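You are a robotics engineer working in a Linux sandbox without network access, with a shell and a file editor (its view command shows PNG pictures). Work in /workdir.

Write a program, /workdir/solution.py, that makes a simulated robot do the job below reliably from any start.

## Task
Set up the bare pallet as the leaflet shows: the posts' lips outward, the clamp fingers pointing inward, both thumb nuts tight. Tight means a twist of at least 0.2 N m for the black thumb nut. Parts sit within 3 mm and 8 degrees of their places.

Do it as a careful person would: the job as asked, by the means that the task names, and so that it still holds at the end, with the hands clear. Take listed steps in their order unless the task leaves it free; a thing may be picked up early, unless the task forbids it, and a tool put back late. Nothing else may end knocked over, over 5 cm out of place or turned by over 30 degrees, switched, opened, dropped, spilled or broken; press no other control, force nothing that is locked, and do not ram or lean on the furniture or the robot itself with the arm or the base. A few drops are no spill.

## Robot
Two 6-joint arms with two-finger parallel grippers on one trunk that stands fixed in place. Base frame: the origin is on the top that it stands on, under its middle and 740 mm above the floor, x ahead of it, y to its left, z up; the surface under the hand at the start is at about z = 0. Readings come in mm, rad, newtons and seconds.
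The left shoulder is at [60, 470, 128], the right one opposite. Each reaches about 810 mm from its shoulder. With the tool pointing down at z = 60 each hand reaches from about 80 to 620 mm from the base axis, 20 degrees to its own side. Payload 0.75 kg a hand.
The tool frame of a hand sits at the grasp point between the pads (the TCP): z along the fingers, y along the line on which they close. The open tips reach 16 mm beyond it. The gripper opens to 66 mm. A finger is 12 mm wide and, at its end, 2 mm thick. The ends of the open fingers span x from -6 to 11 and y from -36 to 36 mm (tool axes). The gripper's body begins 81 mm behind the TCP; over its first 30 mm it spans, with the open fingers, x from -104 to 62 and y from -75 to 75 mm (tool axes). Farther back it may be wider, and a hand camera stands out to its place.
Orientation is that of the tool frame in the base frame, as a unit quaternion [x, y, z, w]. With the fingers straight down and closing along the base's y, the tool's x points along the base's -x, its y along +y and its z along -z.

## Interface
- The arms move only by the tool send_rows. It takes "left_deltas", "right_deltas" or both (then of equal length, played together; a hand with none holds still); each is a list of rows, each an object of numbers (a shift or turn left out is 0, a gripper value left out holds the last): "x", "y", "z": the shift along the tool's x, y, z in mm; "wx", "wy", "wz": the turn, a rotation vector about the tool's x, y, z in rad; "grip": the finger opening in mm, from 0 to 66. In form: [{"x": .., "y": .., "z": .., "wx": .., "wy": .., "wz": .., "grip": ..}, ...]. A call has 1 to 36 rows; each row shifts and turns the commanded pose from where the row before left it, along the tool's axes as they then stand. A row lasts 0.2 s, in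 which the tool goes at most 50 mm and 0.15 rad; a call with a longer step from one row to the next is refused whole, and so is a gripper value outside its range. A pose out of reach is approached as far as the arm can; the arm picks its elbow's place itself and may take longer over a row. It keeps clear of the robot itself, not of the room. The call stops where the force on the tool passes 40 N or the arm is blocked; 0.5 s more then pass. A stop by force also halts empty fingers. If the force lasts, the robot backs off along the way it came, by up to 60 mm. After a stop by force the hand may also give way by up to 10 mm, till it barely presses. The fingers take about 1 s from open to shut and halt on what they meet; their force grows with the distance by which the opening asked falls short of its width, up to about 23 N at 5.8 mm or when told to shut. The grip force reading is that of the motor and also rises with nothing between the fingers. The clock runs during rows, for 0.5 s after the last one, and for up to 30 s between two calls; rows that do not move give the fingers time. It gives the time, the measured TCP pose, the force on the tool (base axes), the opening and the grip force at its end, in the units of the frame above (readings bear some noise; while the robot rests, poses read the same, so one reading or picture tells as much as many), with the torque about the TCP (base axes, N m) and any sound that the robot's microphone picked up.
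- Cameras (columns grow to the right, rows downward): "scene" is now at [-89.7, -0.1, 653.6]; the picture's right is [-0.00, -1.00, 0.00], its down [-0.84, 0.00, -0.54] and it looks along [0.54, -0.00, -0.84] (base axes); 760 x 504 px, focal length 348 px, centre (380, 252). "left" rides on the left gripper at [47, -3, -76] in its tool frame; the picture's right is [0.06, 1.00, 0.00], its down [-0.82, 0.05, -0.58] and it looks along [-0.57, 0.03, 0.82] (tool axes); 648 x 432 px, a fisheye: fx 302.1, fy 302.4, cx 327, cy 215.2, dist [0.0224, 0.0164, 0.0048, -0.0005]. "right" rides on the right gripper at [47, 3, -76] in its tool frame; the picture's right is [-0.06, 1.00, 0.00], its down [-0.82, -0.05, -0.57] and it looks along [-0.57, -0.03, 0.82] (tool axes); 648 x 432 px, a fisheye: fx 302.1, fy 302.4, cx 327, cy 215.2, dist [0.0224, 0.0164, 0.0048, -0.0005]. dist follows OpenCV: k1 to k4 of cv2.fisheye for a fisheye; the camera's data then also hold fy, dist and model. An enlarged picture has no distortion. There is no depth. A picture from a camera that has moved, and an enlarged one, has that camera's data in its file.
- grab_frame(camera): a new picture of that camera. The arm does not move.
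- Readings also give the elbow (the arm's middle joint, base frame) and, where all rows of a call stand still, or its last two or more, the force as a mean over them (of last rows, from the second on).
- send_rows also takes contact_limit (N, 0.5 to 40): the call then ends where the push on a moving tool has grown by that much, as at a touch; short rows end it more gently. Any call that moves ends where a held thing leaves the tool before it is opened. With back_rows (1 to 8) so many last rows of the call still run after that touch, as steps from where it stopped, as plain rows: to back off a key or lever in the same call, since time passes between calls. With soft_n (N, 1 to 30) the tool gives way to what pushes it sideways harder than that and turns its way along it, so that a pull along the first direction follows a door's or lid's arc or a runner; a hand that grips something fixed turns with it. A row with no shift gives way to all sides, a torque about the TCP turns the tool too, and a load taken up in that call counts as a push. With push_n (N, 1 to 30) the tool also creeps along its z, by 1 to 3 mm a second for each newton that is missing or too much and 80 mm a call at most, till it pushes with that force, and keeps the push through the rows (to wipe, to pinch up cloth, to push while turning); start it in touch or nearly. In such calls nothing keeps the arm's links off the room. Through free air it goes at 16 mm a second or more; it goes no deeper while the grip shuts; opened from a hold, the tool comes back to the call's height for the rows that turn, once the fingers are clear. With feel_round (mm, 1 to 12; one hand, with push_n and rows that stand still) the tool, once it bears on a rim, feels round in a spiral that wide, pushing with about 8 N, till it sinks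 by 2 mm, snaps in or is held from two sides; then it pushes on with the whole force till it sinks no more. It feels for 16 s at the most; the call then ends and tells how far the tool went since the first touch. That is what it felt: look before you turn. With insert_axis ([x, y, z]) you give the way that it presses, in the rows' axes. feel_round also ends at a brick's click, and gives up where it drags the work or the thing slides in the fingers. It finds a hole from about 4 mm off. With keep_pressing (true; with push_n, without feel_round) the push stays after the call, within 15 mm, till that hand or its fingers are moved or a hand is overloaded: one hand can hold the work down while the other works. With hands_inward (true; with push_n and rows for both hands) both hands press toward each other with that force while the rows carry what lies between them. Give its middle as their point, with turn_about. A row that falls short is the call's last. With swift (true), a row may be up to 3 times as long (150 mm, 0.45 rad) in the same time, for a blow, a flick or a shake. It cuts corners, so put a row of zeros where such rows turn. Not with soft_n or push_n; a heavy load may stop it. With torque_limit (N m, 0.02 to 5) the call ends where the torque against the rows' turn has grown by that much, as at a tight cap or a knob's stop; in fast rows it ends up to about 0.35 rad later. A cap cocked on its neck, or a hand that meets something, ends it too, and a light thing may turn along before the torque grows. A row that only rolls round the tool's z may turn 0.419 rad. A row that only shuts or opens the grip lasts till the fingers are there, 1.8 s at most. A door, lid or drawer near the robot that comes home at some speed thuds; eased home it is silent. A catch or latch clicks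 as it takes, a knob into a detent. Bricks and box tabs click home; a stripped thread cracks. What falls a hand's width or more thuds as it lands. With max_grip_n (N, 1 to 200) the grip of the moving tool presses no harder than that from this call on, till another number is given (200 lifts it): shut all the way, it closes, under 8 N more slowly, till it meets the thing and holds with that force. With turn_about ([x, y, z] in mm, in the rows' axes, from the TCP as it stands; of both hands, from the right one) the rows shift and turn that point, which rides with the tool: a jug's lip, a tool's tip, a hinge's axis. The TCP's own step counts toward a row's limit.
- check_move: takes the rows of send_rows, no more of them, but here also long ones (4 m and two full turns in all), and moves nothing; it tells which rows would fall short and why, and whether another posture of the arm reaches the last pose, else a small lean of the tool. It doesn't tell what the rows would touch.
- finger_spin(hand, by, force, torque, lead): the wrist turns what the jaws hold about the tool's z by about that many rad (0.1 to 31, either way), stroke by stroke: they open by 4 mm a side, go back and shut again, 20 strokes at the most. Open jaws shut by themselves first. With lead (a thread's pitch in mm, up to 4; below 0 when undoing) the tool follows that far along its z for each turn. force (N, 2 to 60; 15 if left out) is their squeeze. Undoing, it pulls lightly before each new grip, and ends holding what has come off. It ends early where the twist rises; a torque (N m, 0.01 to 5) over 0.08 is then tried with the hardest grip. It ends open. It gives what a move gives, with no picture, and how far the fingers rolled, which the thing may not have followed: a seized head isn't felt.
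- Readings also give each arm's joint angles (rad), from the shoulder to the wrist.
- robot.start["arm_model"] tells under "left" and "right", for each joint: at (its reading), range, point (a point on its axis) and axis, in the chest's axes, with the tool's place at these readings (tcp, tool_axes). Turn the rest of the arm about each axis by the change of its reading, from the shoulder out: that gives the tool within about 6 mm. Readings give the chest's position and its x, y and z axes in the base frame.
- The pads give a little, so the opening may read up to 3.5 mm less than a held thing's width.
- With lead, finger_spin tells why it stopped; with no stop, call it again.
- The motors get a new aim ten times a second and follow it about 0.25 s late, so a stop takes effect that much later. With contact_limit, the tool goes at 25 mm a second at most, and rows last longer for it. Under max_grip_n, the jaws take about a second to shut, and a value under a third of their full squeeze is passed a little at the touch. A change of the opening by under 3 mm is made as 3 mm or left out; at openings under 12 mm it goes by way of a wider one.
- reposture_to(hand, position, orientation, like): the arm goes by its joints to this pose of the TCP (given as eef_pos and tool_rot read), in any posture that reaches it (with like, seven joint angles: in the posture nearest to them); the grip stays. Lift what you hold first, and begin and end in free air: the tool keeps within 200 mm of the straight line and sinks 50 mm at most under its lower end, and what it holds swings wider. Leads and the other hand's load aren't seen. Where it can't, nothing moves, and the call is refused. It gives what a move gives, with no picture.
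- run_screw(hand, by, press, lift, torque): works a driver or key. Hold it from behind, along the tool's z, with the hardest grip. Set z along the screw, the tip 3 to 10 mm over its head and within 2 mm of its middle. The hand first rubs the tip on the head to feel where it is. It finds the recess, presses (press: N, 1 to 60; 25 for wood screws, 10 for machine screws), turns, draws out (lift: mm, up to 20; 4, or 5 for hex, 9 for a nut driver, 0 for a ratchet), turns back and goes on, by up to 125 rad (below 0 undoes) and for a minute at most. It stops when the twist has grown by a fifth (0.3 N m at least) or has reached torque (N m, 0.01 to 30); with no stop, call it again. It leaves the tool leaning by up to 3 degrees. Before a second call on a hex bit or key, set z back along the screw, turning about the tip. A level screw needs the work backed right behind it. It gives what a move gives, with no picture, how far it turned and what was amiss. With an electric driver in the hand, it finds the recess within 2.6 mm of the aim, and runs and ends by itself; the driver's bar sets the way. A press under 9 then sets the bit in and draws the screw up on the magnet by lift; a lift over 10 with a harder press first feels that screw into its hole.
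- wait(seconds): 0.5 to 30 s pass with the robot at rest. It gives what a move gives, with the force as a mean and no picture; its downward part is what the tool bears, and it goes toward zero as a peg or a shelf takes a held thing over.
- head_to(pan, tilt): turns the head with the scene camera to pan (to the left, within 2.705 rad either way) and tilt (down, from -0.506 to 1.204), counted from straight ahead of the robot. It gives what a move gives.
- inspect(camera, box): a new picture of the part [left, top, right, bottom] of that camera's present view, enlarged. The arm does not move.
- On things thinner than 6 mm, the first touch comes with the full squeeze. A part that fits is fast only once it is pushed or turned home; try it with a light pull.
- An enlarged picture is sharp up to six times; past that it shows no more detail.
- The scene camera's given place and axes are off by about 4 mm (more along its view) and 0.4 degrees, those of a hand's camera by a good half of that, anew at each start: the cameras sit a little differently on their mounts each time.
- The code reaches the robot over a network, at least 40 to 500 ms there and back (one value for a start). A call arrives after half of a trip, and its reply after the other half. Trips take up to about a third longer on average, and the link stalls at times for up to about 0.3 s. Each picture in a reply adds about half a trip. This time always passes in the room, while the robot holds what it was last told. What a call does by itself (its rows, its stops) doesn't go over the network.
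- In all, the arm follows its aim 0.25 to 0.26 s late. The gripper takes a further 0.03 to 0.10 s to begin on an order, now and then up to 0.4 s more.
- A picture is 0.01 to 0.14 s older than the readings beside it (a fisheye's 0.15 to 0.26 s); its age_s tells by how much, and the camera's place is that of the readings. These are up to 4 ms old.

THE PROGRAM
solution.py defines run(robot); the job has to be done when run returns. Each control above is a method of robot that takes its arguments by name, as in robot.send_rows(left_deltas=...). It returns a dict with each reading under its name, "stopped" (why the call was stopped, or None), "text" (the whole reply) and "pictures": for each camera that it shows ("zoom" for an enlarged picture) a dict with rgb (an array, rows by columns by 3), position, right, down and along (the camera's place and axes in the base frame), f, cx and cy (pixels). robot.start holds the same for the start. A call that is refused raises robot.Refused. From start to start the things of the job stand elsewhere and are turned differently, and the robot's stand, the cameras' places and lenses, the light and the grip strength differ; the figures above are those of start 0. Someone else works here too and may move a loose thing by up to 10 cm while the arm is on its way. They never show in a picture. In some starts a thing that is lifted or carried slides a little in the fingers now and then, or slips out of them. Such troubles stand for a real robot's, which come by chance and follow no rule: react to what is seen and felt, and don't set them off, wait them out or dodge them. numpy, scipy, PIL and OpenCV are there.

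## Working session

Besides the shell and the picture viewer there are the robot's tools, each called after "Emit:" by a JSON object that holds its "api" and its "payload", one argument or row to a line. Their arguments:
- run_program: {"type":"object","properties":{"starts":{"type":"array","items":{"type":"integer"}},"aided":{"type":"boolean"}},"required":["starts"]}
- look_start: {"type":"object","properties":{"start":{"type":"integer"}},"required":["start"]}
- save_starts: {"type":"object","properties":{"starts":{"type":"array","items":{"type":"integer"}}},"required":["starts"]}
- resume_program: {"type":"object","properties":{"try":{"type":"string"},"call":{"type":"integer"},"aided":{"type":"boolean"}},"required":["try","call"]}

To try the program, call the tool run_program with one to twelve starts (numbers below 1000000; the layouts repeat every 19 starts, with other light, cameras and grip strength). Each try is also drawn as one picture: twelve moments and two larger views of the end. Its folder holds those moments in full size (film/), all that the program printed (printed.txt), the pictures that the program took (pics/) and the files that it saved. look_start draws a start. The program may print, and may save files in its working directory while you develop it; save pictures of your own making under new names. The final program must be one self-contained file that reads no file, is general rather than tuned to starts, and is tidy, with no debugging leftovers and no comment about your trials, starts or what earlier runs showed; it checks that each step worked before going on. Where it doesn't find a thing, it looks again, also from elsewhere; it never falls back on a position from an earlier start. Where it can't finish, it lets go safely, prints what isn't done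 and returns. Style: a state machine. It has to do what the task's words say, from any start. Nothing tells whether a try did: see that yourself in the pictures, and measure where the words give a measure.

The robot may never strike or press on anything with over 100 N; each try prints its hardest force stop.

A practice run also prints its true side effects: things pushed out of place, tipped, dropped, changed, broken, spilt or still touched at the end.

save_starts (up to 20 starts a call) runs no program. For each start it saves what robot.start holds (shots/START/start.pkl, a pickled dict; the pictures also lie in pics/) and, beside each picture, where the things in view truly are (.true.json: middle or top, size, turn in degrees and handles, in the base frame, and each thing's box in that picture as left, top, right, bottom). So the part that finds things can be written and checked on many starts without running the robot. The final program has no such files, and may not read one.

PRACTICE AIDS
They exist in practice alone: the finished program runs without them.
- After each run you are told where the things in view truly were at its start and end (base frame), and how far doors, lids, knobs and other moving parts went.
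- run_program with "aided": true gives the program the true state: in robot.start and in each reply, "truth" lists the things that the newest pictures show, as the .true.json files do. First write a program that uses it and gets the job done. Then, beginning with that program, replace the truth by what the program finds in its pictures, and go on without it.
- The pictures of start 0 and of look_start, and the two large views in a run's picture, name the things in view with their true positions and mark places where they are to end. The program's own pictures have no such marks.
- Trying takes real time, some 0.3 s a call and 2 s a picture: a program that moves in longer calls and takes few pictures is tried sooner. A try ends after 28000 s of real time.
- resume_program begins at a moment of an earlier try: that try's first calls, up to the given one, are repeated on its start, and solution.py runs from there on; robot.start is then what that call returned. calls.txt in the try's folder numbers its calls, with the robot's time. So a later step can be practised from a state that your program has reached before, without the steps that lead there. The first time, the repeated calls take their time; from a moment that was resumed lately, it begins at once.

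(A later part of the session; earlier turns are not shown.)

```bash
cd /workdir/src; cat p0_head.py p1_shapes.py
```

```text
"""Sets up the fixture pallet as its leaflet shows.

The pallet is the reference for everything: the head camera and both arms are calibrated
against its outline and holes, and parts are located by fitting their shapes to edges in the
pictures. A state machine (class Job) takes each part through find, plan, pick, fit and check.
Lengths are in mm and angles in rad; poses are 4 x 4 matrices in the base frame.
"""
import collections
import contextlib
import functools
import itertools
import math
from dataclasses import dataclass
from enum import Enum, auto

import cv2
import numpy as np
from scipy.spatial.transform import Rotation

DEG = math.pi / 180
UP = np.array([0.0, 0.0, 1.0])
norm = np.linalg.norm
inv = np.linalg.inv


# ------------------------------------------------------------------ poses

def rot(vector):
    return Rotation.from_rotvec(np.array(vector, float)).as_matrix()


def rotvec(matrix):
    return Rotation.from_matrix(matrix).as_rotvec()


def rot_x(a):
    c, s = math.cos(a), math.sin(a)
    return np.array([[1.0, 0, 0], [0, c, -s], [0, s, c]])


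def rot_y(a):
    c, s = math.cos(a), math.sin(a)
    return np.array([[c, 0, s], [0, 1.0, 0], [-s, 0, c]])


def rot_z(a):
    c, s = math.cos(a), math.sin(a)
    return np.array([[c, -s, 0], [s, c, 0], [0, 0, 1.0]])


def pose(rotation=None, place=(0, 0, 0)):
    T = np.eye(4)
    T[:3, 3] = place
    if rotation is not None:
        T[:3, :3] = rotation
    return T


def apply(T, points):
    return np.asarray(points, float) @ T[:3, :3].T + T[:3, 3]


def shifted(T, by):
    """The pose, or the stack of poses, moved by that vector."""
    return T + np.outer(np.r_[by, 0], [0, 0, 0, 1])


def lifted(T, height):
    return shifted(T, UP * height)


def displaced(T, twist, pivot):
    """T turned by twist[:3] about the pivot, then shifted by twist[3:]."""
    R = rot(twist[:3])
    return pose(R @ T[:3, :3], R @ (T[:3, 3] - pivot) + pivot + twist[3:])


def twist_between(A, B, pivot):
    """The twist about the pivot that takes pose A to pose B."""
    D = B @ inv(A)
    return np.r_[rotvec(D[:3, :3]), apply(D, pivot) - pivot]


def unit(v):
    return v / (norm(v, axis=-1, keepdims=True) + 1e-12)


def angle_between(a, b):
    return math.acos(np.clip(unit(a) @ unit(b), -1, 1))


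def wrapped(a):
    return (a + math.pi) % (2 * math.pi) - math.pi


def spread(turn, shift):
    """Covariance of a twist from standard deviations (one number or three for each half)."""
    return np.diag(np.r_[np.broadcast_to(turn, 3), np.broadcast_to(shift, 3)] ** 2.0)


# ------------------------------------------------------------------ shapes

GREY = np.full(3, 1 / 3)
CONTRAST = {                      # weights of R, G, B under which a material stands out
    'blue': np.array([-0.8, -0.2, 1.0]), 'green': np.array([-0.8, 1.3, -0.5]),
    'red': np.array([0.8, -0.4, -0.4]), 'brass': np.array([0.45, 0.0, -1.0]),
    'black': -GREY, 'slate': -GREY, 'white': GREY, 'metal': None}
COLOURS = ('blue', 'green', 'red', 'brass')


def along(a, b, step):
    """Evenly spaced points on a straight edge, and its direction."""
    n = max(1, round(norm(b - a) / step))
    return a + np.outer((np.arange(n) + 0.5) / n, b - a), np.tile(unit(b - a), (n, 1))


def ring(radius, z, centre=(0, 0), sides=40):
    a = np.arange(sides) * 2 * math.pi / sides
    return np.c_[centre[0] + radius * np.cos(a), centre[1] + radius * np.sin(a), np.full(sides, z)]


def oblong(x0, x1, y0, y1, z):
    return np.array([[x0, y0, z], [x1, y0, z], [x1, y1, z], [x0, y1, z]], float)


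class Solid:
    """A convex piece between two anticlockwise outlines, with samples of its edges."""

    def __init__(self, low, high, material, step=2.0):
        self.material, self.corners, self.count = material, np.vstack([low, high]), len(low)
        sides = unit(np.cross(np.roll(low, -1, 0) - low, high - low))
        self.normals = np.vstack([sides, UP, -UP])
        self.offsets = np.r_[(sides * low).sum(1), high[0, 2], -low[0, 2]]
        self.middle = self.corners.mean(0)
        self.radius = norm(self.corners - self.middle, axis=1).max()
        self.round = self.count > 8
        rows = []
        for i in range(self.count):
            j = (i + 1) % self.count
            for a, b, other, sharp in ((low[i], low[j], -UP, 1), (high[i], high[j], UP, 1),
                                       (low[i], high[i], sides[i - 1], not self.round)):
                points, tangents = along(a, b, step)
                rows.append(np.c_[points, tangents, np.tile(np.r_[sides[i], other, sharp], (len(points), 1))])
        self.samples = np.vstack(rows)

    def crossed(self, eye, points, grow=0.0):
        """Where the rays from the eye through the points enter this piece (1 at the point; else inf)."""
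        rays = points - eye
        entry = np.full(len(points), np.inf)
        near = norm(np.cross(unit(rays), self.middle - eye), axis=1) < self.radius + 2 * abs(grow)
        if near.any():
            slope = rays[near] @ self.normals.T
            slope[abs(slope) < 1e-9] = 1e-9
            at = (self.offsets + grow - self.normals @ eye) / slope
            first = np.where(slope < 0, at, 0).max(1)
            last = np.where(slope > 0, at, np.inf).min(1)
            entry[near] = np.where(first < last, first, np.inf)
        return entry

    def distance(self, points):
        """About how far the points lie outside the piece (negative inside)."""
        depth = points @ self.normals.T - self.offsets
        if self.round:
            depth = np.c_[depth[:, :-2].max(1), depth[:, -2:]]
        return norm(np.maximum(depth, 0), axis=1) + np.minimum(depth.max(1), 0)


def box(x0, x1, y0, y1, z0, z1, material, step=2.0):
    return Solid(oblong(x0, x1, y0, y1, z0), oblong(x0, x1, y0, y1, z1), material, step)


def drum(radius, z0, z1, material, top=None, centre=(0, 0)):
    return Solid(ring(radius, z0, centre), ring(top or radius, z1, centre), material)


def mark(outline, facing=1, dark_inside=True, step=2.0):
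    """Samples of a flat light-to-dark edge: point, tangent, way to the dark side, face normal."""
    rows = []
    for a, b in zip(outline, np.roll(outline, -1, 0)):
        points, tangents = along(a, b, step)
        dark = np.cross(UP, tangents) * (1 if dark_inside else -1)
        rows.append(np.c_[points, tangents, dark, np.tile(UP * facing, (len(points), 1))])
    return np.vstack(rows)


def bore(radius, z, facing=1, centre=(0, 0)):
    return mark(ring(radius, z, centre, 20), facing)


@dataclass
class Edges:
    """Edge samples in a shape's frame, as seen from one place."""
    points: np.ndarray
    tangents: np.ndarray
    outward: np.ndarray
    weights: np.ndarray           # colour weights under which the picture steps at the edge
    signed: np.ndarray            # whether it must step down going outward
    faint: np.ndarray             # whether the step may be too weak to show

    def __getitem__(self, keep):
        return Edges(*(a[keep] for a in vars(self).values()))

    def __len__(self):
        return len(self.points)


class Shape:
    """Convex pieces and flat marks. Edges of the pieces are used only if they are 'outlined'."""

    def __init__(self, solids, marks=(), outlined=True):
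        self.solids, self.outlined = solids, outlined
        self.marks = np.vstack(marks) if len(marks) else np.zeros((0, 12))
        self.corners = np.vstack([s.corners for s in solids])
        self.middle = (self.corners.min(0) + self.corners.max(0)) / 2
        self.radius = norm(self.corners - self.middle, axis=1).max()

    def distance(self, points):
        return np.min([s.distance(points) for s in self.solids], 0)

    def edges(self, eye):
        m = self.marks[((eye - self.marks[:, :3]) * self.marks[:, 9:]).sum(1) > 0]
        for solid in self.solids:
            m = m[solid.crossed(eye, m[:, :3] + 0.3 * m[:, 9:], 0.05) > 1]
        faint = np.full(len(m), self.solids[0].material in ('black', 'metal'))
        groups = [(m[:, :3], m[:, 3:6], m[:, 6:9], np.tile(GREY, (len(m), 1)), ~faint, faint)]
        if self.outlined:
            groups += [self._edges_of(solid, eye) for solid in self.solids]
        return Edges(*(np.concatenate(column) for column in zip(*groups)))

    def _edges_of(self, solid, eye):
        s = solid.samples
        sight = unit(eye - s[:, :3])
        one, two = (sight * s[:, 6:9]).sum(1) > 0, (sight * s[:, 9:12]).sum(1) > 0
        keep = (one != two) | (one & (s[:, 12] > 0))
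        s, contour, sight = s[keep], (one != two)[keep], sight[keep]
        points, tangents = s[:, :3], s[:, 3:6]
        across = unit(np.cross(tangents, sight))
        outward = across * np.sign((across * (s[:, 6:9] + s[:, 9:12])).sum(1) + 1e-9)[:, None]
        own = CONTRAST[solid.material]
        signed = contour & (own is not None)
        weights = np.where(signed[:, None], GREY if own is None else own, GREY)
        seen = np.ones(len(s), bool)
        for other in self.solids:
            if other is solid:
                continue
            gap = (other.crossed(eye, points, -0.05) - 1) * norm(eye - points, axis=1)
            seen &= gap > -0.05
            backed = contour & np.isfinite(other.crossed(eye, points + 0.8 * outward))
            if other.material == solid.material or solid.material == 'metal':
                signed[backed], weights[backed] = False, GREY
            if other.material == solid.material or solid.round:
                inner = other.distance(points + 0.4 * unit(s[:, 6:9] + s[:, 9:12])) < 0.36
                seen &= ~(inner & ~contour)
            if solid.material == 'black' and other.material == 'red':
                weights[backed] = -CONTRAST['red']
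        return tuple(a[seen] for a in (points, tangents, outward, weights, signed, ~signed))


def post(height, material):
    return Shape([Solid(oblong(-5, 5, -5, 5, -16), oblong(-7, 7, -7, 7, -14), material),
                  box(-7, 7, -7, 7, -14, 0, material), box(-12.95, 12.95, -12.95, 12.95, 0, height, material),
                  box(4.1, 12.95, -12.95, 12.95, height, height + 13.9, material)])


PALLET_TOP = 32.0
STUD_TOP, GUIDE_TOP = 62.0, 47.0
STUD_U, STUD_V, GUIDE_V = 5.0, 60.0, 79.0


def pallet_shape():
    """Origin on the top's middle line, x toward the round end."""
    arc = np.linspace(-math.pi / 2, math.pi / 2, 25)
    outline = np.vstack([[[-145, 90, 0], [-145, -90, 0]], np.c_[135 + 90 * np.cos(arc), 90 * np.sin(arc), 0 * arc]])
    solids = [Solid(outline - [0, 0, PALLET_TOP], outline, 'white', 50)]
    marks = [mark(outline, dark_inside=False, step=6), mark(oblong(160.3, 200, -9.9, 9.9, 0), step=4)]
    marks += [bore(6.13, 0, centre=(u, 0)) for u in (-55, 65)]
    for side in (-1, 1):
        solids += [drum(4, 0, STUD_TOP, 'metal', centre=(STUD_U, side * STUD_V)),
                   drum(2.5, 0, GUIDE_TOP, 'metal', centre=(STUD_U, side * GUIDE_V))]
        marks += [bore(4.08, 0, centre=(u, side * 58)) for u in (-60, 60)]
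        marks += [mark(oblong(u - 7.3, u + 7.3, side * 52 - 7.3, side * 52 + 7.3, 0), step=2.5) for u in (-120, 115)]
    return Shape(solids, marks, outlined=False)


def finger_piece(side, opening, back, front, step=50.0):
    """A piece of a gripper finger between two sections (x from, x to, inner y, outer y, z)."""
    def section(x0, x1, inner, outer, z):
        return oblong(x0, x1, *sorted((side * (opening / 2 + inner), side * (opening / 2 + outer))), z)
    return Solid(section(*back), section(*front), 'black', step)


PAD_MIDDLE, TIP = 4.0, 16.0       # of the gripper's pads along the tool's x, and their end along its z
FINGER_END = (-0.9, 9.2, -0.1, 1.7, TIP)


def fingertips(opening):
    shape = Shape([finger_piece(side, opening, (-10.1, 13.5, 2.4, 15, -10), FINGER_END, 1.5) for side in (-1, 1)])
    for solid in shape.solids:
        solid.samples = solid.samples[solid.samples[:, 2] > -9] * np.r_[np.ones(12), 0]
    return shape


@functools.lru_cache(maxsize=None)
def _fingers(opening):
    sections = [(-15, 16, 7, 32, -81), (-15, 30, 6, 32, -64), (-17, 24, 4, 30, -44),
                (-10.1, 13.5, 1.5, 15, -10), FINGER_END]
    return Shape([finger_piece(side, opening, *pair) for side in (-1, 1) for pair in zip(sections, sections[1:])])


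def fingers(opening):
    """Both gripper fingers in the tool frame."""
    return _fingers(round(opening))


@dataclass(eq=False)
class Grip:
    """A way to take a part: how wide it is between the fingers, and points that may lie between their tips."""
    width: float
    points: tuple
    cost: float = 0.0
    skew: float = 0.0             # a grip at such an angle to the part's faces serves only to turn it


def grip_at(width, *heights, cost=0.0):
    return Grip(width, tuple((0, 0, z) for z in heights), cost)


@dataclass(eq=False)
class Kind:
    """A kind of thing. Its frame has z up as it sits on the pallet, and its origin on what bears it."""
    name: str
    shape: Shape
    cue: str                      # the colour by which it is spotted
    rests: tuple                  # directions in its frame that can point down
    headings: tuple = None        # in its frame, which a hand that takes it can face; None: any
    grips: tuple = ()             # the usual one, then those for a part in a tight spot
    seats: tuple = ()             # its places in the pallet's frame
    entry: float = 16.0           # how far over its seat it comes clear of its hole or stud
    wobble: float = 0.0           # what it costs more to stand it on the bench

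    @property
    def round(self):
        return self.headings is None

    @property
    def foot(self):
        """Its lowest point on its axis: the end of its peg, if it has one."""
        return UP * self.shape.corners[:, 2].min()


def seats(*places, z=0.0):
    return tuple(pose(rot_z(turn * DEG), (u, v, z)) for u, v, turn in places)


X, Y = np.eye(3)[:2]
SQUARE = (0, 90 * DEG, 180 * DEG, 270 * DEG)
STUDS = ((STUD_U, -STUD_V, 90), (STUD_U, STUD_V, -90))
PALLET = pallet_shape()
LEAFLET = Shape([box(0, 3, -218, 218, z, z + 15, 'white', 300) for z in range(0, 300, 15)])
LEAFLET_LEAN = 30 * DEG
BLOCK_TOP = 22.0
BLOCK = Kind('block', Shape([box(-58, 58, -58, 58, 0, BLOCK_TOP, 'slate', 5)]), 'slate', (-UP,), SQUARE)
PAD = Kind('rest pad',
           Shape([drum(4.8, -16, -14.5, 'metal', top=6), drum(6, -14.5, 0, 'metal'), drum(14, 0, 18, 'metal'),
                  drum(14, 18, 24, 'black'), drum(14, 24, 26, 'black', top=12)]),
           'plain', (-UP, X, UP), None, (grip_at(28, 13), grip_at(12, -10, cost=20)),
           seats((-55, 0, 0), (65, 0, 0)), wobble=8)
PIN = Kind('locating pin',
           Shape([drum(3, -16, -14.8, 'brass', top=4), drum(4, -14.8, 0, 'brass'), drum(7.5, 0, 26, 'brass'),
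                  drum(4, 26, 41, 'brass'), drum(4, 41, 48, 'brass', top=1.5)]),
           'brass', (-UP, X), None, (grip_at(15, 14), grip_at(8, -10, 36, cost=20)),
           seats((-60, -58, 0), (60, 58, 0)), wobble=12)
TALL_POST = Kind('tall post', post(44, 'blue'), 'blue', (-UP, X, -X, Y, -Y), SQUARE,
                 (grip_at(26, 22, 32), grip_at(26, 8, 40, cost=12), grip_at(14, -10, cost=20)),
                 seats((-120, -52, 180), (-120, 52, 180)), wobble=4)
SHORT_POST = Kind('short post', post(26, 'green'), 'green', (-UP, X, -X, Y, -Y), SQUARE,
                  (grip_at(26, 14), grip_at(26, 6, 22, cost=12), grip_at(14, -10, cost=20)),
                  seats((115, -52, 0), (115, 52, 0)), wobble=2)
SLEEVE = Kind('spacer sleeve', Shape([drum(10, 0, 36, 'metal')], [bore(4.55, 36), bore(4.55, 0, -1)]),
              'plain', (-UP, X), None, (grip_at(20, 22), grip_at(20, 7, 31, cost=12)), seats(*STUDS), STUD_TOP)
CLAMP = Kind('clamp finger',
             Shape([box(-26.85, 32, -10.85, 10.85, 0, 12, 'red'), box(32, 41.5, -10.5, 10.5, 0.6, 11.4, 'black')],
                   [bore(r, z, up, (x, 0)) for r, x in ((4.93, 0), (3.5, -19)) for z, up in ((12, 1), (0, -1))]),
             'red', (-UP, Y), SQUARE[::2],
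             (Grip(21.7, ((4, 0, 10),)), Grip(21.7, ((-18, 0, 10), (28, 0, 10)), 15),
              *(Grip(35, ((4, 0, 10),), 15, skew * DEG) for skew in (-35, 35))),
             seats(*STUDS, z=36), STUD_TOP - 36)
NUT = Kind('thumb nut',
           Shape([drum(8, 0, 3, 'black'), drum(13.9, 3, 15, 'black')], [bore(4.37, 15), bore(4.37, 0, -1)]),
           'plain', (-UP, X, UP), None, (grip_at(28, 11.5), grip_at(28, 6, cost=12)), seats(*STUDS, z=48), STUD_TOP - 48)
PARTS = (PAD, PIN, TALL_POST, SHORT_POST, SLEEVE, CLAMP, NUT)      # in the leaflet's order
```

```bash
cd /workdir/src; cat p2_vision.py
```

```text
# ------------------------------------------------------------------ fitting shapes to pictures

class View:
    """A picture with its lens; 'pose' is the best estimate of the camera's pose."""

    def __init__(self, picture):
        self.rgb = picture['rgb']
        u, _, vt = np.linalg.svd(np.array([picture['right'], picture['down'], picture['along']]).T)
        self.read = pose(u @ vt, picture['position'])
        self.pose = self.read
        self.focal = np.array([picture['f'], picture.get('fy', picture['f'])])
        self.centre = np.array([picture['cx'], picture['cy']]) - 0.5
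        self.bend = picture.get('dist')
        self.size = np.array(self.rgb.shape[1::-1])
        self.image = cv2.GaussianBlur(self.rgb.astype(np.float32), (0, 0), 0.8)
        self.blockers = []        # (shape, pose) of the robot's own parts in the picture
        self._slopes = None

    @property
    def eye(self):
        return self.pose[:3, 3]

    def _bent(self, angle):
        a2, k = angle * angle, self.bend
        return 1 + a2 * (k[0] + a2 * (k[1] + a2 * (k[2] + a2 * k[3])))

    def project(self, points):
        p = (np.atleast_2d(points) - self.eye) @ self.pose[:3, :3]
        if self.bend is None:
            return p[:, :2] / np.maximum(p[:, 2:], 1e-3) * self.focal + self.centre
        r = norm(p[:, :2], axis=1) + 1e-9
        angle = np.minimum(np.arctan2(r, p[:, 2]), 1.5)
        return p[:, :2] * (angle * self._bent(angle) / r)[:, None] * self.focal + self.centre

    def rays(self, pixels):
        m = (np.atleast_2d(pixels) - self.centre) / self.focal
        if self.bend is None:
            return unit(np.c_[m, np.ones(len(m))]) @ self.pose[:3, :3].T
        r = norm(m, axis=1) + 1e-9
        angle = r
        for _ in range(10):
            angle = r / self._bent(angle)
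        return np.c_[m * (np.sin(angle) / r)[:, None], np.cos(angle)] @ self.pose[:3, :3].T

    def at_height(self, pixels, z):
        rays = self.rays(pixels)
        return self.eye + rays * ((z - self.eye[2]) / np.minimum(rays[:, 2], -1e-3))[:, None]

    def shows(self, pixels, margin=3):
        inside = ((pixels >= margin) & (pixels < self.size - 1 - margin)).all(-1)
        return inside if self.bend is None else inside & (norm(pixels - self.centre, axis=-1) < 335)

    def scale(self, point):
        """Pixels to a mm at that point."""
        return self.focal[0] / norm(point - self.eye)

    def colours(self, pixels):
        pixels = pixels.astype(np.float32)
        return cv2.remap(self.image, pixels[..., 0], pixels[..., 1], cv2.INTER_CUBIC, borderMode=cv2.BORDER_REPLICATE)

    @property
    def slopes(self):
        if self._slopes is None:
            smooth = cv2.GaussianBlur(self.image, (0, 0), 1.3)
            self._slopes = np.concatenate([cv2.Sobel(smooth, cv2.CV_32F, *d) / 8 for d in ((1, 0), (0, 1))], 2)
        return self._slopes


def stitched(tiles):
    """One view from equally enlarged parts of a picture, with their exposure evened out."""
    corners = np.rint([[tiles[0]['cy'] - tile['cy'], tiles[0]['cx'] - tile['cx']] for tile in tiles]).astype(int)
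    rows, columns, _ = tiles[0]['rgb'].shape
    rgb = np.zeros((*(corners.max(0) + [rows, columns]), 3), np.float32)
    for tile, (y, x) in zip(tiles, corners):
        part = tile['rgb'].astype(np.float32)
        seams = [(rgb[y:y + rows, x - 1], part[:, 0])] if x else []
        seams += [(rgb[y - 1, x:x + columns], part[0])] if y else []
        gain = np.median(np.vstack([(old + 1) / (new + 1) for old, new in seams]), 0) if seams else 1
        rgb[y:y + rows, x:x + columns] = part * gain
    return View({**tiles[0], 'rgb': rgb})


@dataclass
class Fit:
    pose: np.ndarray
    information: np.ndarray       # about the twist round the pivot, from the pictures alone
    share: float                  # of the clear edges that should show, the share that does
    count: int
    total: int
    faint_count: int
    faint_total: int


def visible_edges(shape, T, view, others=()):
    """The shape's edges that the view should show past the other (shape, pose) pairs."""
    edges = shape.edges(apply(inv(T), view.eye))
    points = apply(T, edges.points)
    keep = view.shows(view.project(points))
    if shape is PALLET:           # where its side shows as a narrow band, the upper and lower edge get mixed up
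        pixels, normals = outline_in(view, T, edges)
        band = ((view.project(points - UP * PALLET_TOP) - pixels) * normals).sum(1)
        keep &= (abs(band - 7) > 6) | (PALLET.solids[0].distance(edges.points - UP) < -0.5)
    dark = edges.signed & (edges.weights.sum(1) < -0.5) | edges.faint
    for other, U in (*others, *view.blockers):
        back = inv(U)
        eye, local = apply(back, view.eye), apply(back, points)
        if not (norm(np.cross(unit(local - eye), other.middle - eye), axis=1) < other.radius + 2).any():
            continue
        for solid in other.solids:
            if solid.material == 'white':
                keep &= (solid.crossed(eye, local, -1.0) > 1)
                continue
            entry = solid.crossed(eye, local, 0.6)
            keep &= (entry > 1) & ~(dark & np.isfinite(entry) & (solid.material == 'black'))
    return edges[keep]


def outline_in(view, T, edges):
    """Pixels of the edge samples, and the outward normals in the picture."""
    pixels = view.project(apply(T, edges.points))
    tangents = unit(view.project(apply(T, edges.points + 0.2 * edges.tangents)) - pixels)
    normals = np.c_[-tangents[:, 1], tangents[:, 0]]
    outward = view.project(apply(T, edges.points + 0.2 * edges.outward)) - pixels
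    return pixels, normals * np.where((normals * outward).sum(1) < 0, -1, 1)[:, None]


def find_steps(view, pixels, normals, edges, reach):
    """How far along each normal the picture steps as that edge should, and whether it does."""
    way = np.arange(-reach - 1.0, reach + 1.01, 0.5)
    profile = (view.colours(pixels[:, None] + way[None, :, None] * normals[:, None]) * edges.weights[:, None]).sum(2)
    step = profile[:, :-2] - profile[:, 2:]
    step = np.where(edges.signed[:, None], step, abs(step))
    way = way[1:-1]
    peak = np.zeros(step.shape, bool)
    peak[:, 1:-1] = (step[:, 1:-1] >= step[:, :-2]) & (step[:, 1:-1] > step[:, 2:])
    rank = np.sqrt(np.maximum(step, 0)) * peak * np.exp(-0.5 * (way / reach) ** 2)
    best, row = rank.argmax(1).clip(1, len(way) - 2), np.arange(len(pixels))
    before, at, after = (step[row, best + k] for k in (-1, 0, 1))
    offset = way[best] + 0.25 * (before - after) / np.minimum(before - 2 * at + after, -1e-6)
    return offset, np.where(peak[row, best], at, 0)


def lies_on(spots, others, normals, spacing):
    """Which spots in a picture lie on the line through the others, which are about 'spacing' apart."""
    gaps = spots[:, None] - others
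    return ((abs((gaps * normals).sum(2)) < 2.5) & (norm(gaps, axis=2) < spacing + 2)).any(1)


def pixel_motion(view, points, pivot):
    """How the points' pixels move with a twist about the pivot (n x 2 x 6)."""
    base = view.project(points)
    by_shift = np.stack([(view.project(points + 0.05 * e) - base) / 0.05 for e in np.eye(3)], 2)
    by_turn = np.cross((points - pivot)[:, None], by_shift)
    return np.concatenate([by_turn, by_shift], 2)


def best_shift(view, T, edges, reach):
    """The shift in pixels at which the edges agree best with the picture, and how well (0 to 1)."""
    if len(edges) < 8:
        return np.zeros(2), 0.0
    edges, stride = edges[::max(1, len(edges) // 110)], min(max(1.5, reach / 16), 3.0)
    pixels, normals = outline_in(view, T, edges)
    way = np.arange(-math.ceil(reach / stride), math.ceil(reach / stride) + 1) * stride
    shifts = np.stack(np.meshgrid(way, way), -1).reshape(-1, 2)
    shifts = shifts[norm(shifts, axis=1) <= reach + stride / 2]
    at = np.rint(pixels[:, None] + shifts).astype(int).clip(0, view.size - 1)
    weights = np.c_[edges.weights * normals[:, :1], edges.weights * normals[:, 1:]].astype(np.float32)
    step = -np.einsum('nsk,nk->ns', view.slopes[at[..., 1], at[..., 0]], weights)
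    step = np.where(edges.signed[:, None], step, abs(step))
    worth = np.where(edges.faint, 0.5, 1.0)
    score = worth @ (np.maximum(step, 0) / (abs(step) + np.where(edges.faint, 2.0, 4.0)[:, None])) / worth.sum()
    return shifts[score.argmax()], float(score.max())


def slid(view, T, edges, shift, pivot, covariance):
    """The likeliest pose whose outline lies by that shift from the outline at T."""
    J = pixel_motion(view, apply(T, edges.points.mean(0, keepdims=True)), pivot)[0]
    return displaced(T, covariance @ J.T @ np.linalg.solve(J @ covariance @ J.T + 0.1 * np.eye(2), shift), pivot)


def fit_shape(shape, views, expected, covariance, start=None, others=(), pivot=None, reach=5.0):
    """Fits the shape's pose to the edges in the views, given an expected pose and its spread."""
    T = expected if start is None else start
    pivot = apply(expected, shape.middle) if pivot is None else pivot
    prior = inv(covariance)
    information, tally = np.zeros((6, 6)), np.zeros((2, 2))
    reaches = [r for r in (12.0, 8.0, 5.0, 3.5) if r <= reach] + [2.5, 2.0, 1.5]
    for index, r in enumerate(reaches):
        if index % 2 == 0:
            visible = [visible_edges(shape, T, view, others) for view in views]
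        rows, offsets, trust, tally = [], [], [], np.zeros((2, 2))
        for view, edges in zip(views, visible):
            if not len(edges):
                continue
            pixels, normals = outline_in(view, T, edges)
            offset, step = find_steps(view, pixels, normals, edges, r)
            found = step > np.where(edges.faint, 2.5, 3.5)
            for faint in (0, 1):
                kind = edges.faint == faint
                tally[faint] += (found & kind & (abs(offset) < 1.2)).sum(), kind.sum()
            spots, clear = pixels + offset[:, None] * normals, found & ~edges.faint       # faint edges stray to these
            mixed_up = lies_on(spots, spots[clear], normals[clear], 1.5 * view.scale(apply(T, shape.middle)))
            found &= ~edges.faint | ~mixed_up & (abs(offset) < (4 if clear.sum() > 12 else np.inf))
            J = np.einsum('ni,nij->nj', normals, pixel_motion(view, apply(T, edges.points), pivot))
            rows.append(J[found])
            offsets.append(offset[found])
            trust.append((np.minimum(step / 10, 1) * np.where(edges.faint, 0.5, 1.0))[found])
        if not rows:
            break
        J, offset, trust = np.vstack(rows), np.concatenate(offsets), np.concatenate(trust)
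        away, change = twist_between(expected, T, pivot), np.zeros(6)
        for _ in range(4):
            weight = trust / (1 + ((offset - J @ change) / (0.3 * r)) ** 2)
            information = J.T @ (J * weight[:, None])
            change = np.linalg.solve(information + prior, J.T @ (weight * offset) - prior @ away)
        T = displaced(T, change, pivot)
    shares = tally[:, 0] / np.maximum(tally[:, 1], 1)
    return Fit(T, information, shares[0], *tally.ravel())


def search_shape(shape, view, expected, covariance, reach, turns=(0.0,), others=(), pivot=None):
    """Like fit_shape, but first tries shifts of up to 'reach' pixels and turns about the vertical."""
    pivot = apply(expected, shape.middle) if pivot is None else pivot
    best, start = -1.0, expected
    for turn in turns:
        T = displaced(expected, np.r_[0, 0, turn, 0, 0, 0], pivot)
        edges = visible_edges(shape, T, view, others)
        shift, score = best_shift(view, T, edges, reach)
        if score > max(best, 0):
            best, start = score, slid(view, T, edges, shift, pivot, covariance)
    return fit_shape(shape, [view], expected, covariance, start, others, pivot, np.clip(1.5 * view.scale(apply(start, shape.middle)), 5, 12))


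def merit(fit):
    """How well a fitted shape explains the picture, up to 1."""
    return (fit.count + 0.5 * fit.faint_count) / (fit.total + 0.5 * fit.faint_total + 4)


def fit_held(shape, view, hand, held, others, reach):
    """Fits a gripped shape. It is taken to have slid or swung in the fingers only where the picture clearly says so."""
    axes = np.kron(np.eye(2), hand[:3, :3])
    snug, loose = (axes @ spread(np.array([0.5, swing, 0.5]) * DEG, [slide, 0.7, slide]) @ axes.T for swing, slide in ((1.5, 1.5), (4, 5)))
    best = fit_shape(shape, [view], hand @ held, snug, others=others, reach=8)
    to_beat = merit(best) + 0.13
    for swing in (0, -7, 7, -14, 14, -22, 22, -32, 32):
        if to_beat < 0.88:
            T = hand @ displaced(held, np.r_[0, swing * DEG, 0, 0, 0, 0], np.array([PAD_MIDDLE, 0, TIP - 6]))
            fit = search_shape(shape, view, T, loose, reach, others=others)
            fit = fit_shape(shape, [view], T, loose, fit.pose, others)
            worth = merit(fit) - 0.3 * norm(rotvec(fit.pose[:3, :3].T @ (hand @ held)[:3, :3]))
            if worth > to_beat:
                best, to_beat = fit, worth
    return best
```

```bash
cd /workdir/src; cat p3_arm.py
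```

```text
# ------------------------------------------------------------------ the robot

UPPER_ARM, FOREARM, HAND_LENGTH = 305.94, 300.0, 199.7
ELBOW_BEND = math.atan2(60, 300)
EASY_REACH = 595.0                # of the wrist, from the shoulder
JOINTS_LOW = np.array([-2.6, -1.7, ELBOW_BEND + 0.22, -2.6, 0.25, -2.95])
JOINTS_HIGH = np.array([2.6, 1.2, 2.95, 2.6, 2.17, 2.95])
JOINTS_USUAL = np.array([0.8, 0.4, 1.1, 0.0, 1.5, 0.0])
FRICTION = np.array([4.0, 12.0, 8.0, 4.0, 5.0, 4.5]) / 1000     # how far a joint trails its aim
DITHER = np.array([6.0, 15.0, -12.0, 5.0, 7.0, 6.0]) / 1000
RUN_UP = FRICTION * [3.5, 0, 3.5, 3.5, 3.5, 3.5]                # after which it surely trails
SAG = np.array([0.0, 7.0, 0.0, 0.0, 0.0, 0.0]) / 1000           # how far it rests off its aim
WIDE_OPEN = 66.0
BENCH_MIDDLE = np.array([350.0, 0.0, 30.0])
ERROR_SPREAD = np.r_[np.array([0.7, 0.6, 0.7, 2, 2, 2]) * DEG, np.full(6, 0.1 * DEG),
                     np.full(3, 0.2 * DEG), np.full(3, 3.0), np.full(3, 0.25 * DEG), np.full(3, 1.5)]


class Trouble(Exception):
    """A step did not work out."""


class Stopped(Trouble):
    """A move ended early, or was refused."""


class NoWay(Trouble):
    """The hand has no clear way to a pose."""


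class Unseen(Trouble):
    """A part does not show where it should be."""


class Rig:
    """The link to the robot, with its latest readings."""

    def __init__(self, robot):
        self.robot, self.readings = robot, dict(robot.start)
        self.arms = [Arm(self, 'left'), Arm(self, 'right')]

    def call(self, control, **arguments):
        try:
            reply = getattr(self.robot, control)(**arguments)
        except self.robot.Refused as refusal:
            raise Stopped(f'{control} was refused: {refusal}') from refusal
        self.readings.update(reply)
        return reply

    def picture(self, camera, window=None):
        if window is None:
            return View(self.call('grab_frame', camera=camera)['pictures'][camera])
        return View(self.call('inspect', camera=camera, box=[round(float(b)) for b in window])['pictures']['zoom'])

    def panorama(self, fine=False):
        """One large picture of the bench, put together from enlarged parts of the head camera's view."""
        width, lefts, tops = (190, (0, 190, 380, 570), (63, 189, 315)) if fine else (285, (0, 237, 474), (63, 252))
        tiles = [self.call('inspect', camera='scene', box=[x, y, x + width, y + width * 504 // 760])['pictures']['zoom']
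                 for y in tops for x in lefts]
        return stitched(tiles)


class Arm:
    """One arm: its kinematics, what is known of its errors, and its moves.

    Joints are given as the motors read them. The errors (joint offsets and gains, a shift of the
    base and one of the hand) turn them into the hand's true pose; a Kalman filter learns them.
    """

    def __init__(self, rig, name):
        self.rig, self.name = rig, name
        self.side = 1 if name == 'left' else -1
        self.shoulder = np.add(rig.readings['chest position'], rig.readings['arm_model'][name]['point'][1])
        self.errors, self.doubt = np.zeros(24), np.diag(ERROR_SPREAD ** 2)
        self.lens = View(rig.readings['pictures'][name])
        self.joints = self.inverse(self.read_pose())
        self.aim = self.forward(self.joints - SAG)
        self.read_mount = self.mount = inv(self.read_pose()) @ self.lens.read
        self.settled = False      # whether it rests free of friction,
        self.rest, self.rests = self.joints, 0      # the joints at which it should, and how often in a row it has

    def reading(self, what):
        return self.rig.readings[f'{self.name}_{what}']

    def read_pose(self):
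        return pose(Rotation.from_quat(self.reading('tool_rot')).as_matrix(), self.reading('eef_pos'))

    @property
    def opening(self):
        return self.reading('opening')

    # ---- kinematics

    def elbow(self, q):
        return self.shoulder + rot_z(-self.side * q[0]) @ rot_y(q[1] + ELBOW_BEND)[:, 2] * UPPER_ARM

    def forward(self, q):
        R = rot_z(-self.side * q[0]) @ rot_y(q[1] + q[2])
        wrist = self.elbow(q) + R[:, 2] * FOREARM
        R = R @ rot_z(-self.side * q[3]) @ rot_y(q[4]) @ rot_z(-self.side * q[5])
        return pose(R, wrist + R[:, 2] * HAND_LENGTH)

    def inverse(self, T):
        """The joints for one pose or for a stack of poses. Out of reach, the elbow comes out straight."""
        x, y, z = (T[..., :3, 3] - HAND_LENGTH * T[..., :3, 2] - self.shoulder).T
        heading = np.arctan2(y, x)
        bend = np.arccos(np.clip((x * x + y * y + z * z - UPPER_ARM ** 2 - FOREARM ** 2) / (2 * UPPER_ARM * FOREARM), -1, 1))
        lean = np.arctan2(np.hypot(x, y), z) - np.arctan2(FOREARM * np.sin(bend), UPPER_ARM + FOREARM * np.cos(bend))
        M = np.swapaxes(Rotation.from_euler('ZY', np.stack([heading, lean + bend], -1)).as_matrix(), -1, -2) @ T[..., :3, :3]
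        return np.stack([-self.side * heading, lean - ELBOW_BEND, bend + ELBOW_BEND,
                         -self.side * np.arctan2(M[..., 1, 2], M[..., 0, 2]), np.arccos(np.clip(M[..., 2, 2], -1, 1)),
                         -self.side * np.arctan2(M[..., 2, 1], -M[..., 2, 0])], -1)

    def pose_at(self, q, errors=None):
        e = self.errors if errors is None else errors
        T = self.forward(q + e[:6] + e[6:12] * (q - JOINTS_USUAL)) @ pose(rot(e[18:21]), e[21:])
        return displaced(T, e[12:18], BENCH_MIDDLE)

    def joints_for(self, T):
        e = self.errors
        q = self.inverse(inv(displaced(np.eye(4), e[12:18], BENCH_MIDDLE)) @ T @ inv(pose(rot(e[18:21]), e[21:])))
        q = (q - e[:6] + e[6:12] * JOINTS_USUAL) / (1 + e[6:12])
        q[..., 5] = wrapped(q[..., 5])
        return q

    def raised(self, T, height):
        """The pose (or stack of poses) so much higher, drawn toward the shoulder where that is out of reach."""
        T = T.copy()
        T[..., 2, 3] += height
        wrist = T[..., :3, 3] - HAND_LENGTH * T[..., :3, 2] - self.shoulder
        share = np.sqrt(np.maximum(EASY_REACH ** 2 - wrist[..., 2:] ** 2, 0)) / norm(wrist[..., :2], axis=-1, keepdims=True)
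        T[..., :2, 3] -= wrist[..., :2] * np.maximum(1 - share, 0)
        return T

    @property
    def pose(self):
        return self.pose_at(self.joints)

    # ---- seeing

    def look(self, at=None, span=0.0):
        """A picture from the hand's camera; with 'at', an enlarged one of 'span' mm round that point."""
        window = None
        if at is not None:
            self.lens.pose = self.pose @ self.mount
            half = np.clip(self.lens.scale(at) * span / 2, 45, 180)
            middle = self.lens.project(at)[0].clip(half, self.lens.size - half)
            window = np.r_[middle - half, middle + half]
        view = self.rig.picture(self.name, window)
        self._take_joints(self.inverse(view.read @ inv(self.read_mount)))
        self.place_view(view)
        return view

    def place_view(self, view):
        view.pose = self.pose @ self.mount
        view.blockers = [(fingers(self.opening + 2), self.pose)]

    def _take_joints(self, q):
        self.joints = q
        if self.settled:
            self.aim = self.forward(self.rest + (q - self.rest) / self.rests - SAG)

    def find_fingertips(self):
        """Learns where the camera sits on the hand from the open fingers' outline."""
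        view = self.look(apply(self.pose, [0, 0, 5]), 82)
        view.pose, view.blockers = self.read_mount, []
        shape, loose = fingertips(self.opening), spread(0.01 * DEG, 3.0)
        fit = search_shape(shape, view, np.eye(4), loose, 50)
        fit = fit_shape(shape, [view], np.eye(4), loose, fit.pose, reach=12)
        if fit.share > 0.72:
            self.mount = inv(fit.pose) @ self.read_mount
        return fit.share > 0.72

    def sensitivity(self):
        """How the hand's twist about its grasp point depends on each of the errors."""
        T, steps = self.pose, np.diag(ERROR_SPREAD / 100)
        return np.stack([twist_between(T, self.pose_at(self.joints, self.errors + step), T[:3, 3]) / step.sum()
                         for step in steps], 1)

    def calibrate(self, view, pallet, others):
        """Learns from where the pallet shows in the view. Tells whether it showed clearly."""
        for _ in range(3):
            H, pivot = self.sensitivity(), self.pose[:3, 3]
            expected = H @ self.doubt @ H.T + H[:, :6] @ H[:, :6].T * 0.0005 ** 2 + spread(0.04 * DEG, 0.2)
            turn, shift = (math.sqrt(np.trace(part)) for part in (expected[:3, :3], expected[3:, 3:]))
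            start, rough = pallet, shift > 4
            if rough:
                turns = np.linspace(-2, 2, 7) * turn / 1.7
                start = search_shape(PALLET, view, pallet, expected, 35, turns, others, pivot).pose
            reach = 12 if rough else 4 + shift * view.scale(pivot)
            fit = fit_shape(PALLET, [view], pallet, 4 * expected, start, others, pivot, reach)
            twist = twist_between(fit.pose, pallet, pivot)
            surprise = twist @ np.linalg.solve(expected, twist)
            if fit.count < (120 if rough else 10) or fit.share < 0.62 or surprise > 150:
                return False
            self.errors = self.errors + self.doubt @ H.T @ np.linalg.solve(expected, twist)
            if norm(twist[:3]) < 0.7 * DEG:
                break
            self.place_view(view)
        weight = 4 * fit.information @ inv(expected @ (4 * fit.information) + np.eye(6))
        self.doubt = self.doubt - self.doubt @ H.T @ weight @ H @ self.doubt
        self._take_joints(self.joints_for(pallet @ inv(fit.pose) @ view.pose @ inv(self.mount)))
        self.place_view(view)
        return True

    # ---- moving

    def _rows(self, aims):
        """Rows that lead the commanded pose through the aims. They are rounded as the robot rounds them."""
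        rows = []
        for aim in aims:
            step = inv(self.aim) @ aim
            for left in range(1 + int(max(norm(step[:3, 3]) / 49, norm(rotvec(step[:3, :3])) / 0.148)), 0, -1):
                step = inv(self.aim) @ aim
                shift, turn = np.round(step[:3, 3] / left, 1), np.round(rotvec(step[:3, :3]) / left, 4)
                rows.append(dict(zip(('x', 'y', 'z', 'wx', 'wy', 'wz'), np.r_[shift, turn].tolist())))
                self.aim = self.aim @ pose(rot(turn), shift)
        return rows

    def use(self, control, **arguments):
        """Calls a control that moves this arm by its own rules."""
        try:
            return self.rig.call(control, **arguments)
        finally:
            self.aim, self.settled, self.rests = self.read_pose(), False, 0
            self.joints = self.inverse(self.aim)

    def play(self, rows, aim, **options):
        """Plays rows that bring the commanded pose to the aim. Tells why they were stopped, if they were."""
        rests = self.rests
        stopped = self.use('send_rows', **{f'{self.name}_deltas': rows}, **options)['stopped']
        if not stopped:
            self.aim, self.rests = aim, rests
        return stopped

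    def send(self, path, grip=None, **options):
        """Plays the joint aims of the path, one a row."""
        rows = self._rows([self.forward(q - SAG) for q in path])
        if grip is not None:
            rows[0]['grip'] = float(grip)
        for first in range(0, len(rows), 36):
            stopped = self.play(rows[first:first + 36], self.aim, **options)
            if stopped:
                raise Stopped(stopped)
        self.doubt[:6, :6] += np.eye(6) * (0.015 * DEG) ** 2

    def joint_line(self, a, b, pace):
        """Joints from a to b, easing in and out, at up to 'pace' mm a row."""
        probes = [self.forward(a + (b - a) * k / 4) for k in range(5)]
        length = max(max(norm(B[:3, 3] - A[:3, 3]) / pace, norm(rotvec(A[:3, :3].T @ B[:3, :3])) / 0.14)
                     for A, B in zip(probes, probes[1:]))
        share = np.linspace(0, 1, 3 + int(5 * length))[1:]
        return list(a + np.outer(share - 0.25 * np.sin(2 * math.pi * share) / (2 * math.pi), b - a))

    def straight_line(self, a, T, pace):
        """Joints that take the hand straight from where joints a put it to T."""
        A = self.pose_at(a)
        twist = twist_between(A, T, A[:3, 3])
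        count = 1 + int(max(norm(twist[3:]) / pace, norm(twist[:3]) / (0.006 * pace)))
        return [self.joints_for(displaced(A, twist * (k + 1) / count, A[:3, 3])) for k in range(count)]

    def follow(self, path, dither=0.0, grip=None, **options):
        """Follows the joints of the path, leading each by its friction.

        With dither, the joints then swing ever less about the last place, which frees them from
        their friction and leaves the hand there within a fraction of a millimetre.
        """
        steps = np.diff([self.joints, *path], axis=0)
        aims = [q + FRICTION * np.tanh(step / 0.001) for q, step in zip(path, steps)]
        if dither:
            sizes = np.linspace(dither, 0.4, 6 + 2 * round(2 * dither))
            aims += [path[-1] + DITHER * size * (-1) ** k for k, size in enumerate(sizes)] + [path[-1]]
        self.send(aims + aims[-1:] * (2 if dither else 3), grip, **options)
        if dither:
            self.rests = min(self.rests + 1, 3) if abs(path[-1] - self.rest)[:5].max() < 0.08 else 1
            self.rest, self.settled = path[-1], True
            self._take_joints(self.joints)

    def glide(self, T, pace=12.0, dither=0.0, grip=None, **options):
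        self.follow(self.straight_line(self.joints, T, pace), dither, grip, **options)

    def lower(self, T, height, lag=0.0):
        """Comes down to T from that height, each joint from one side. Returns the joints wanted.

        The joints then trail alike each time, and a press can follow without drifting sideways.
        """
        end = self.joints_for(T)
        way = end - self.joints_for(lifted(T, height))
        start = end - np.where(way > -0.002, 1, -1) * np.maximum(abs(way), RUN_UP)
        self.follow([*np.linspace(self.joints, start + lag, 4)[1:], *np.linspace(start, end, 6)[1:] + lag])
        return end

        self.play([{'grip': float(opening)}], self.aim)

    def relax(self):
        """Makes the present pose the commanded one, so that the hand does not spring when it lets go."""
        self.use('reposture_to', hand=self.name, position=self.reading('eef_pos'), orientation=self.reading('tool_rot'),
                 like=self.reading('joint angles'))

    def press_down(self, rows, force, **options):
        """Lets the hand creep straight down till it pushes with that force."""
        way = -self.pose[2, :3]
        return self.use('send_rows', **{f'{self.name}_deltas': [{}] * min(rows, 36)}, push_n=force, insert_axis=way.tolist(), **options)

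    def roll(self, by, step, **options):
        """Turns the last joint alone by that angle about the tool's z. Tells whether it got there."""
        count = 1 + int(abs(by) / step)
        return not self.play([{'wz': by / count}] * count + [{}], self.aim @ pose(rot_z(by)), **options)
```

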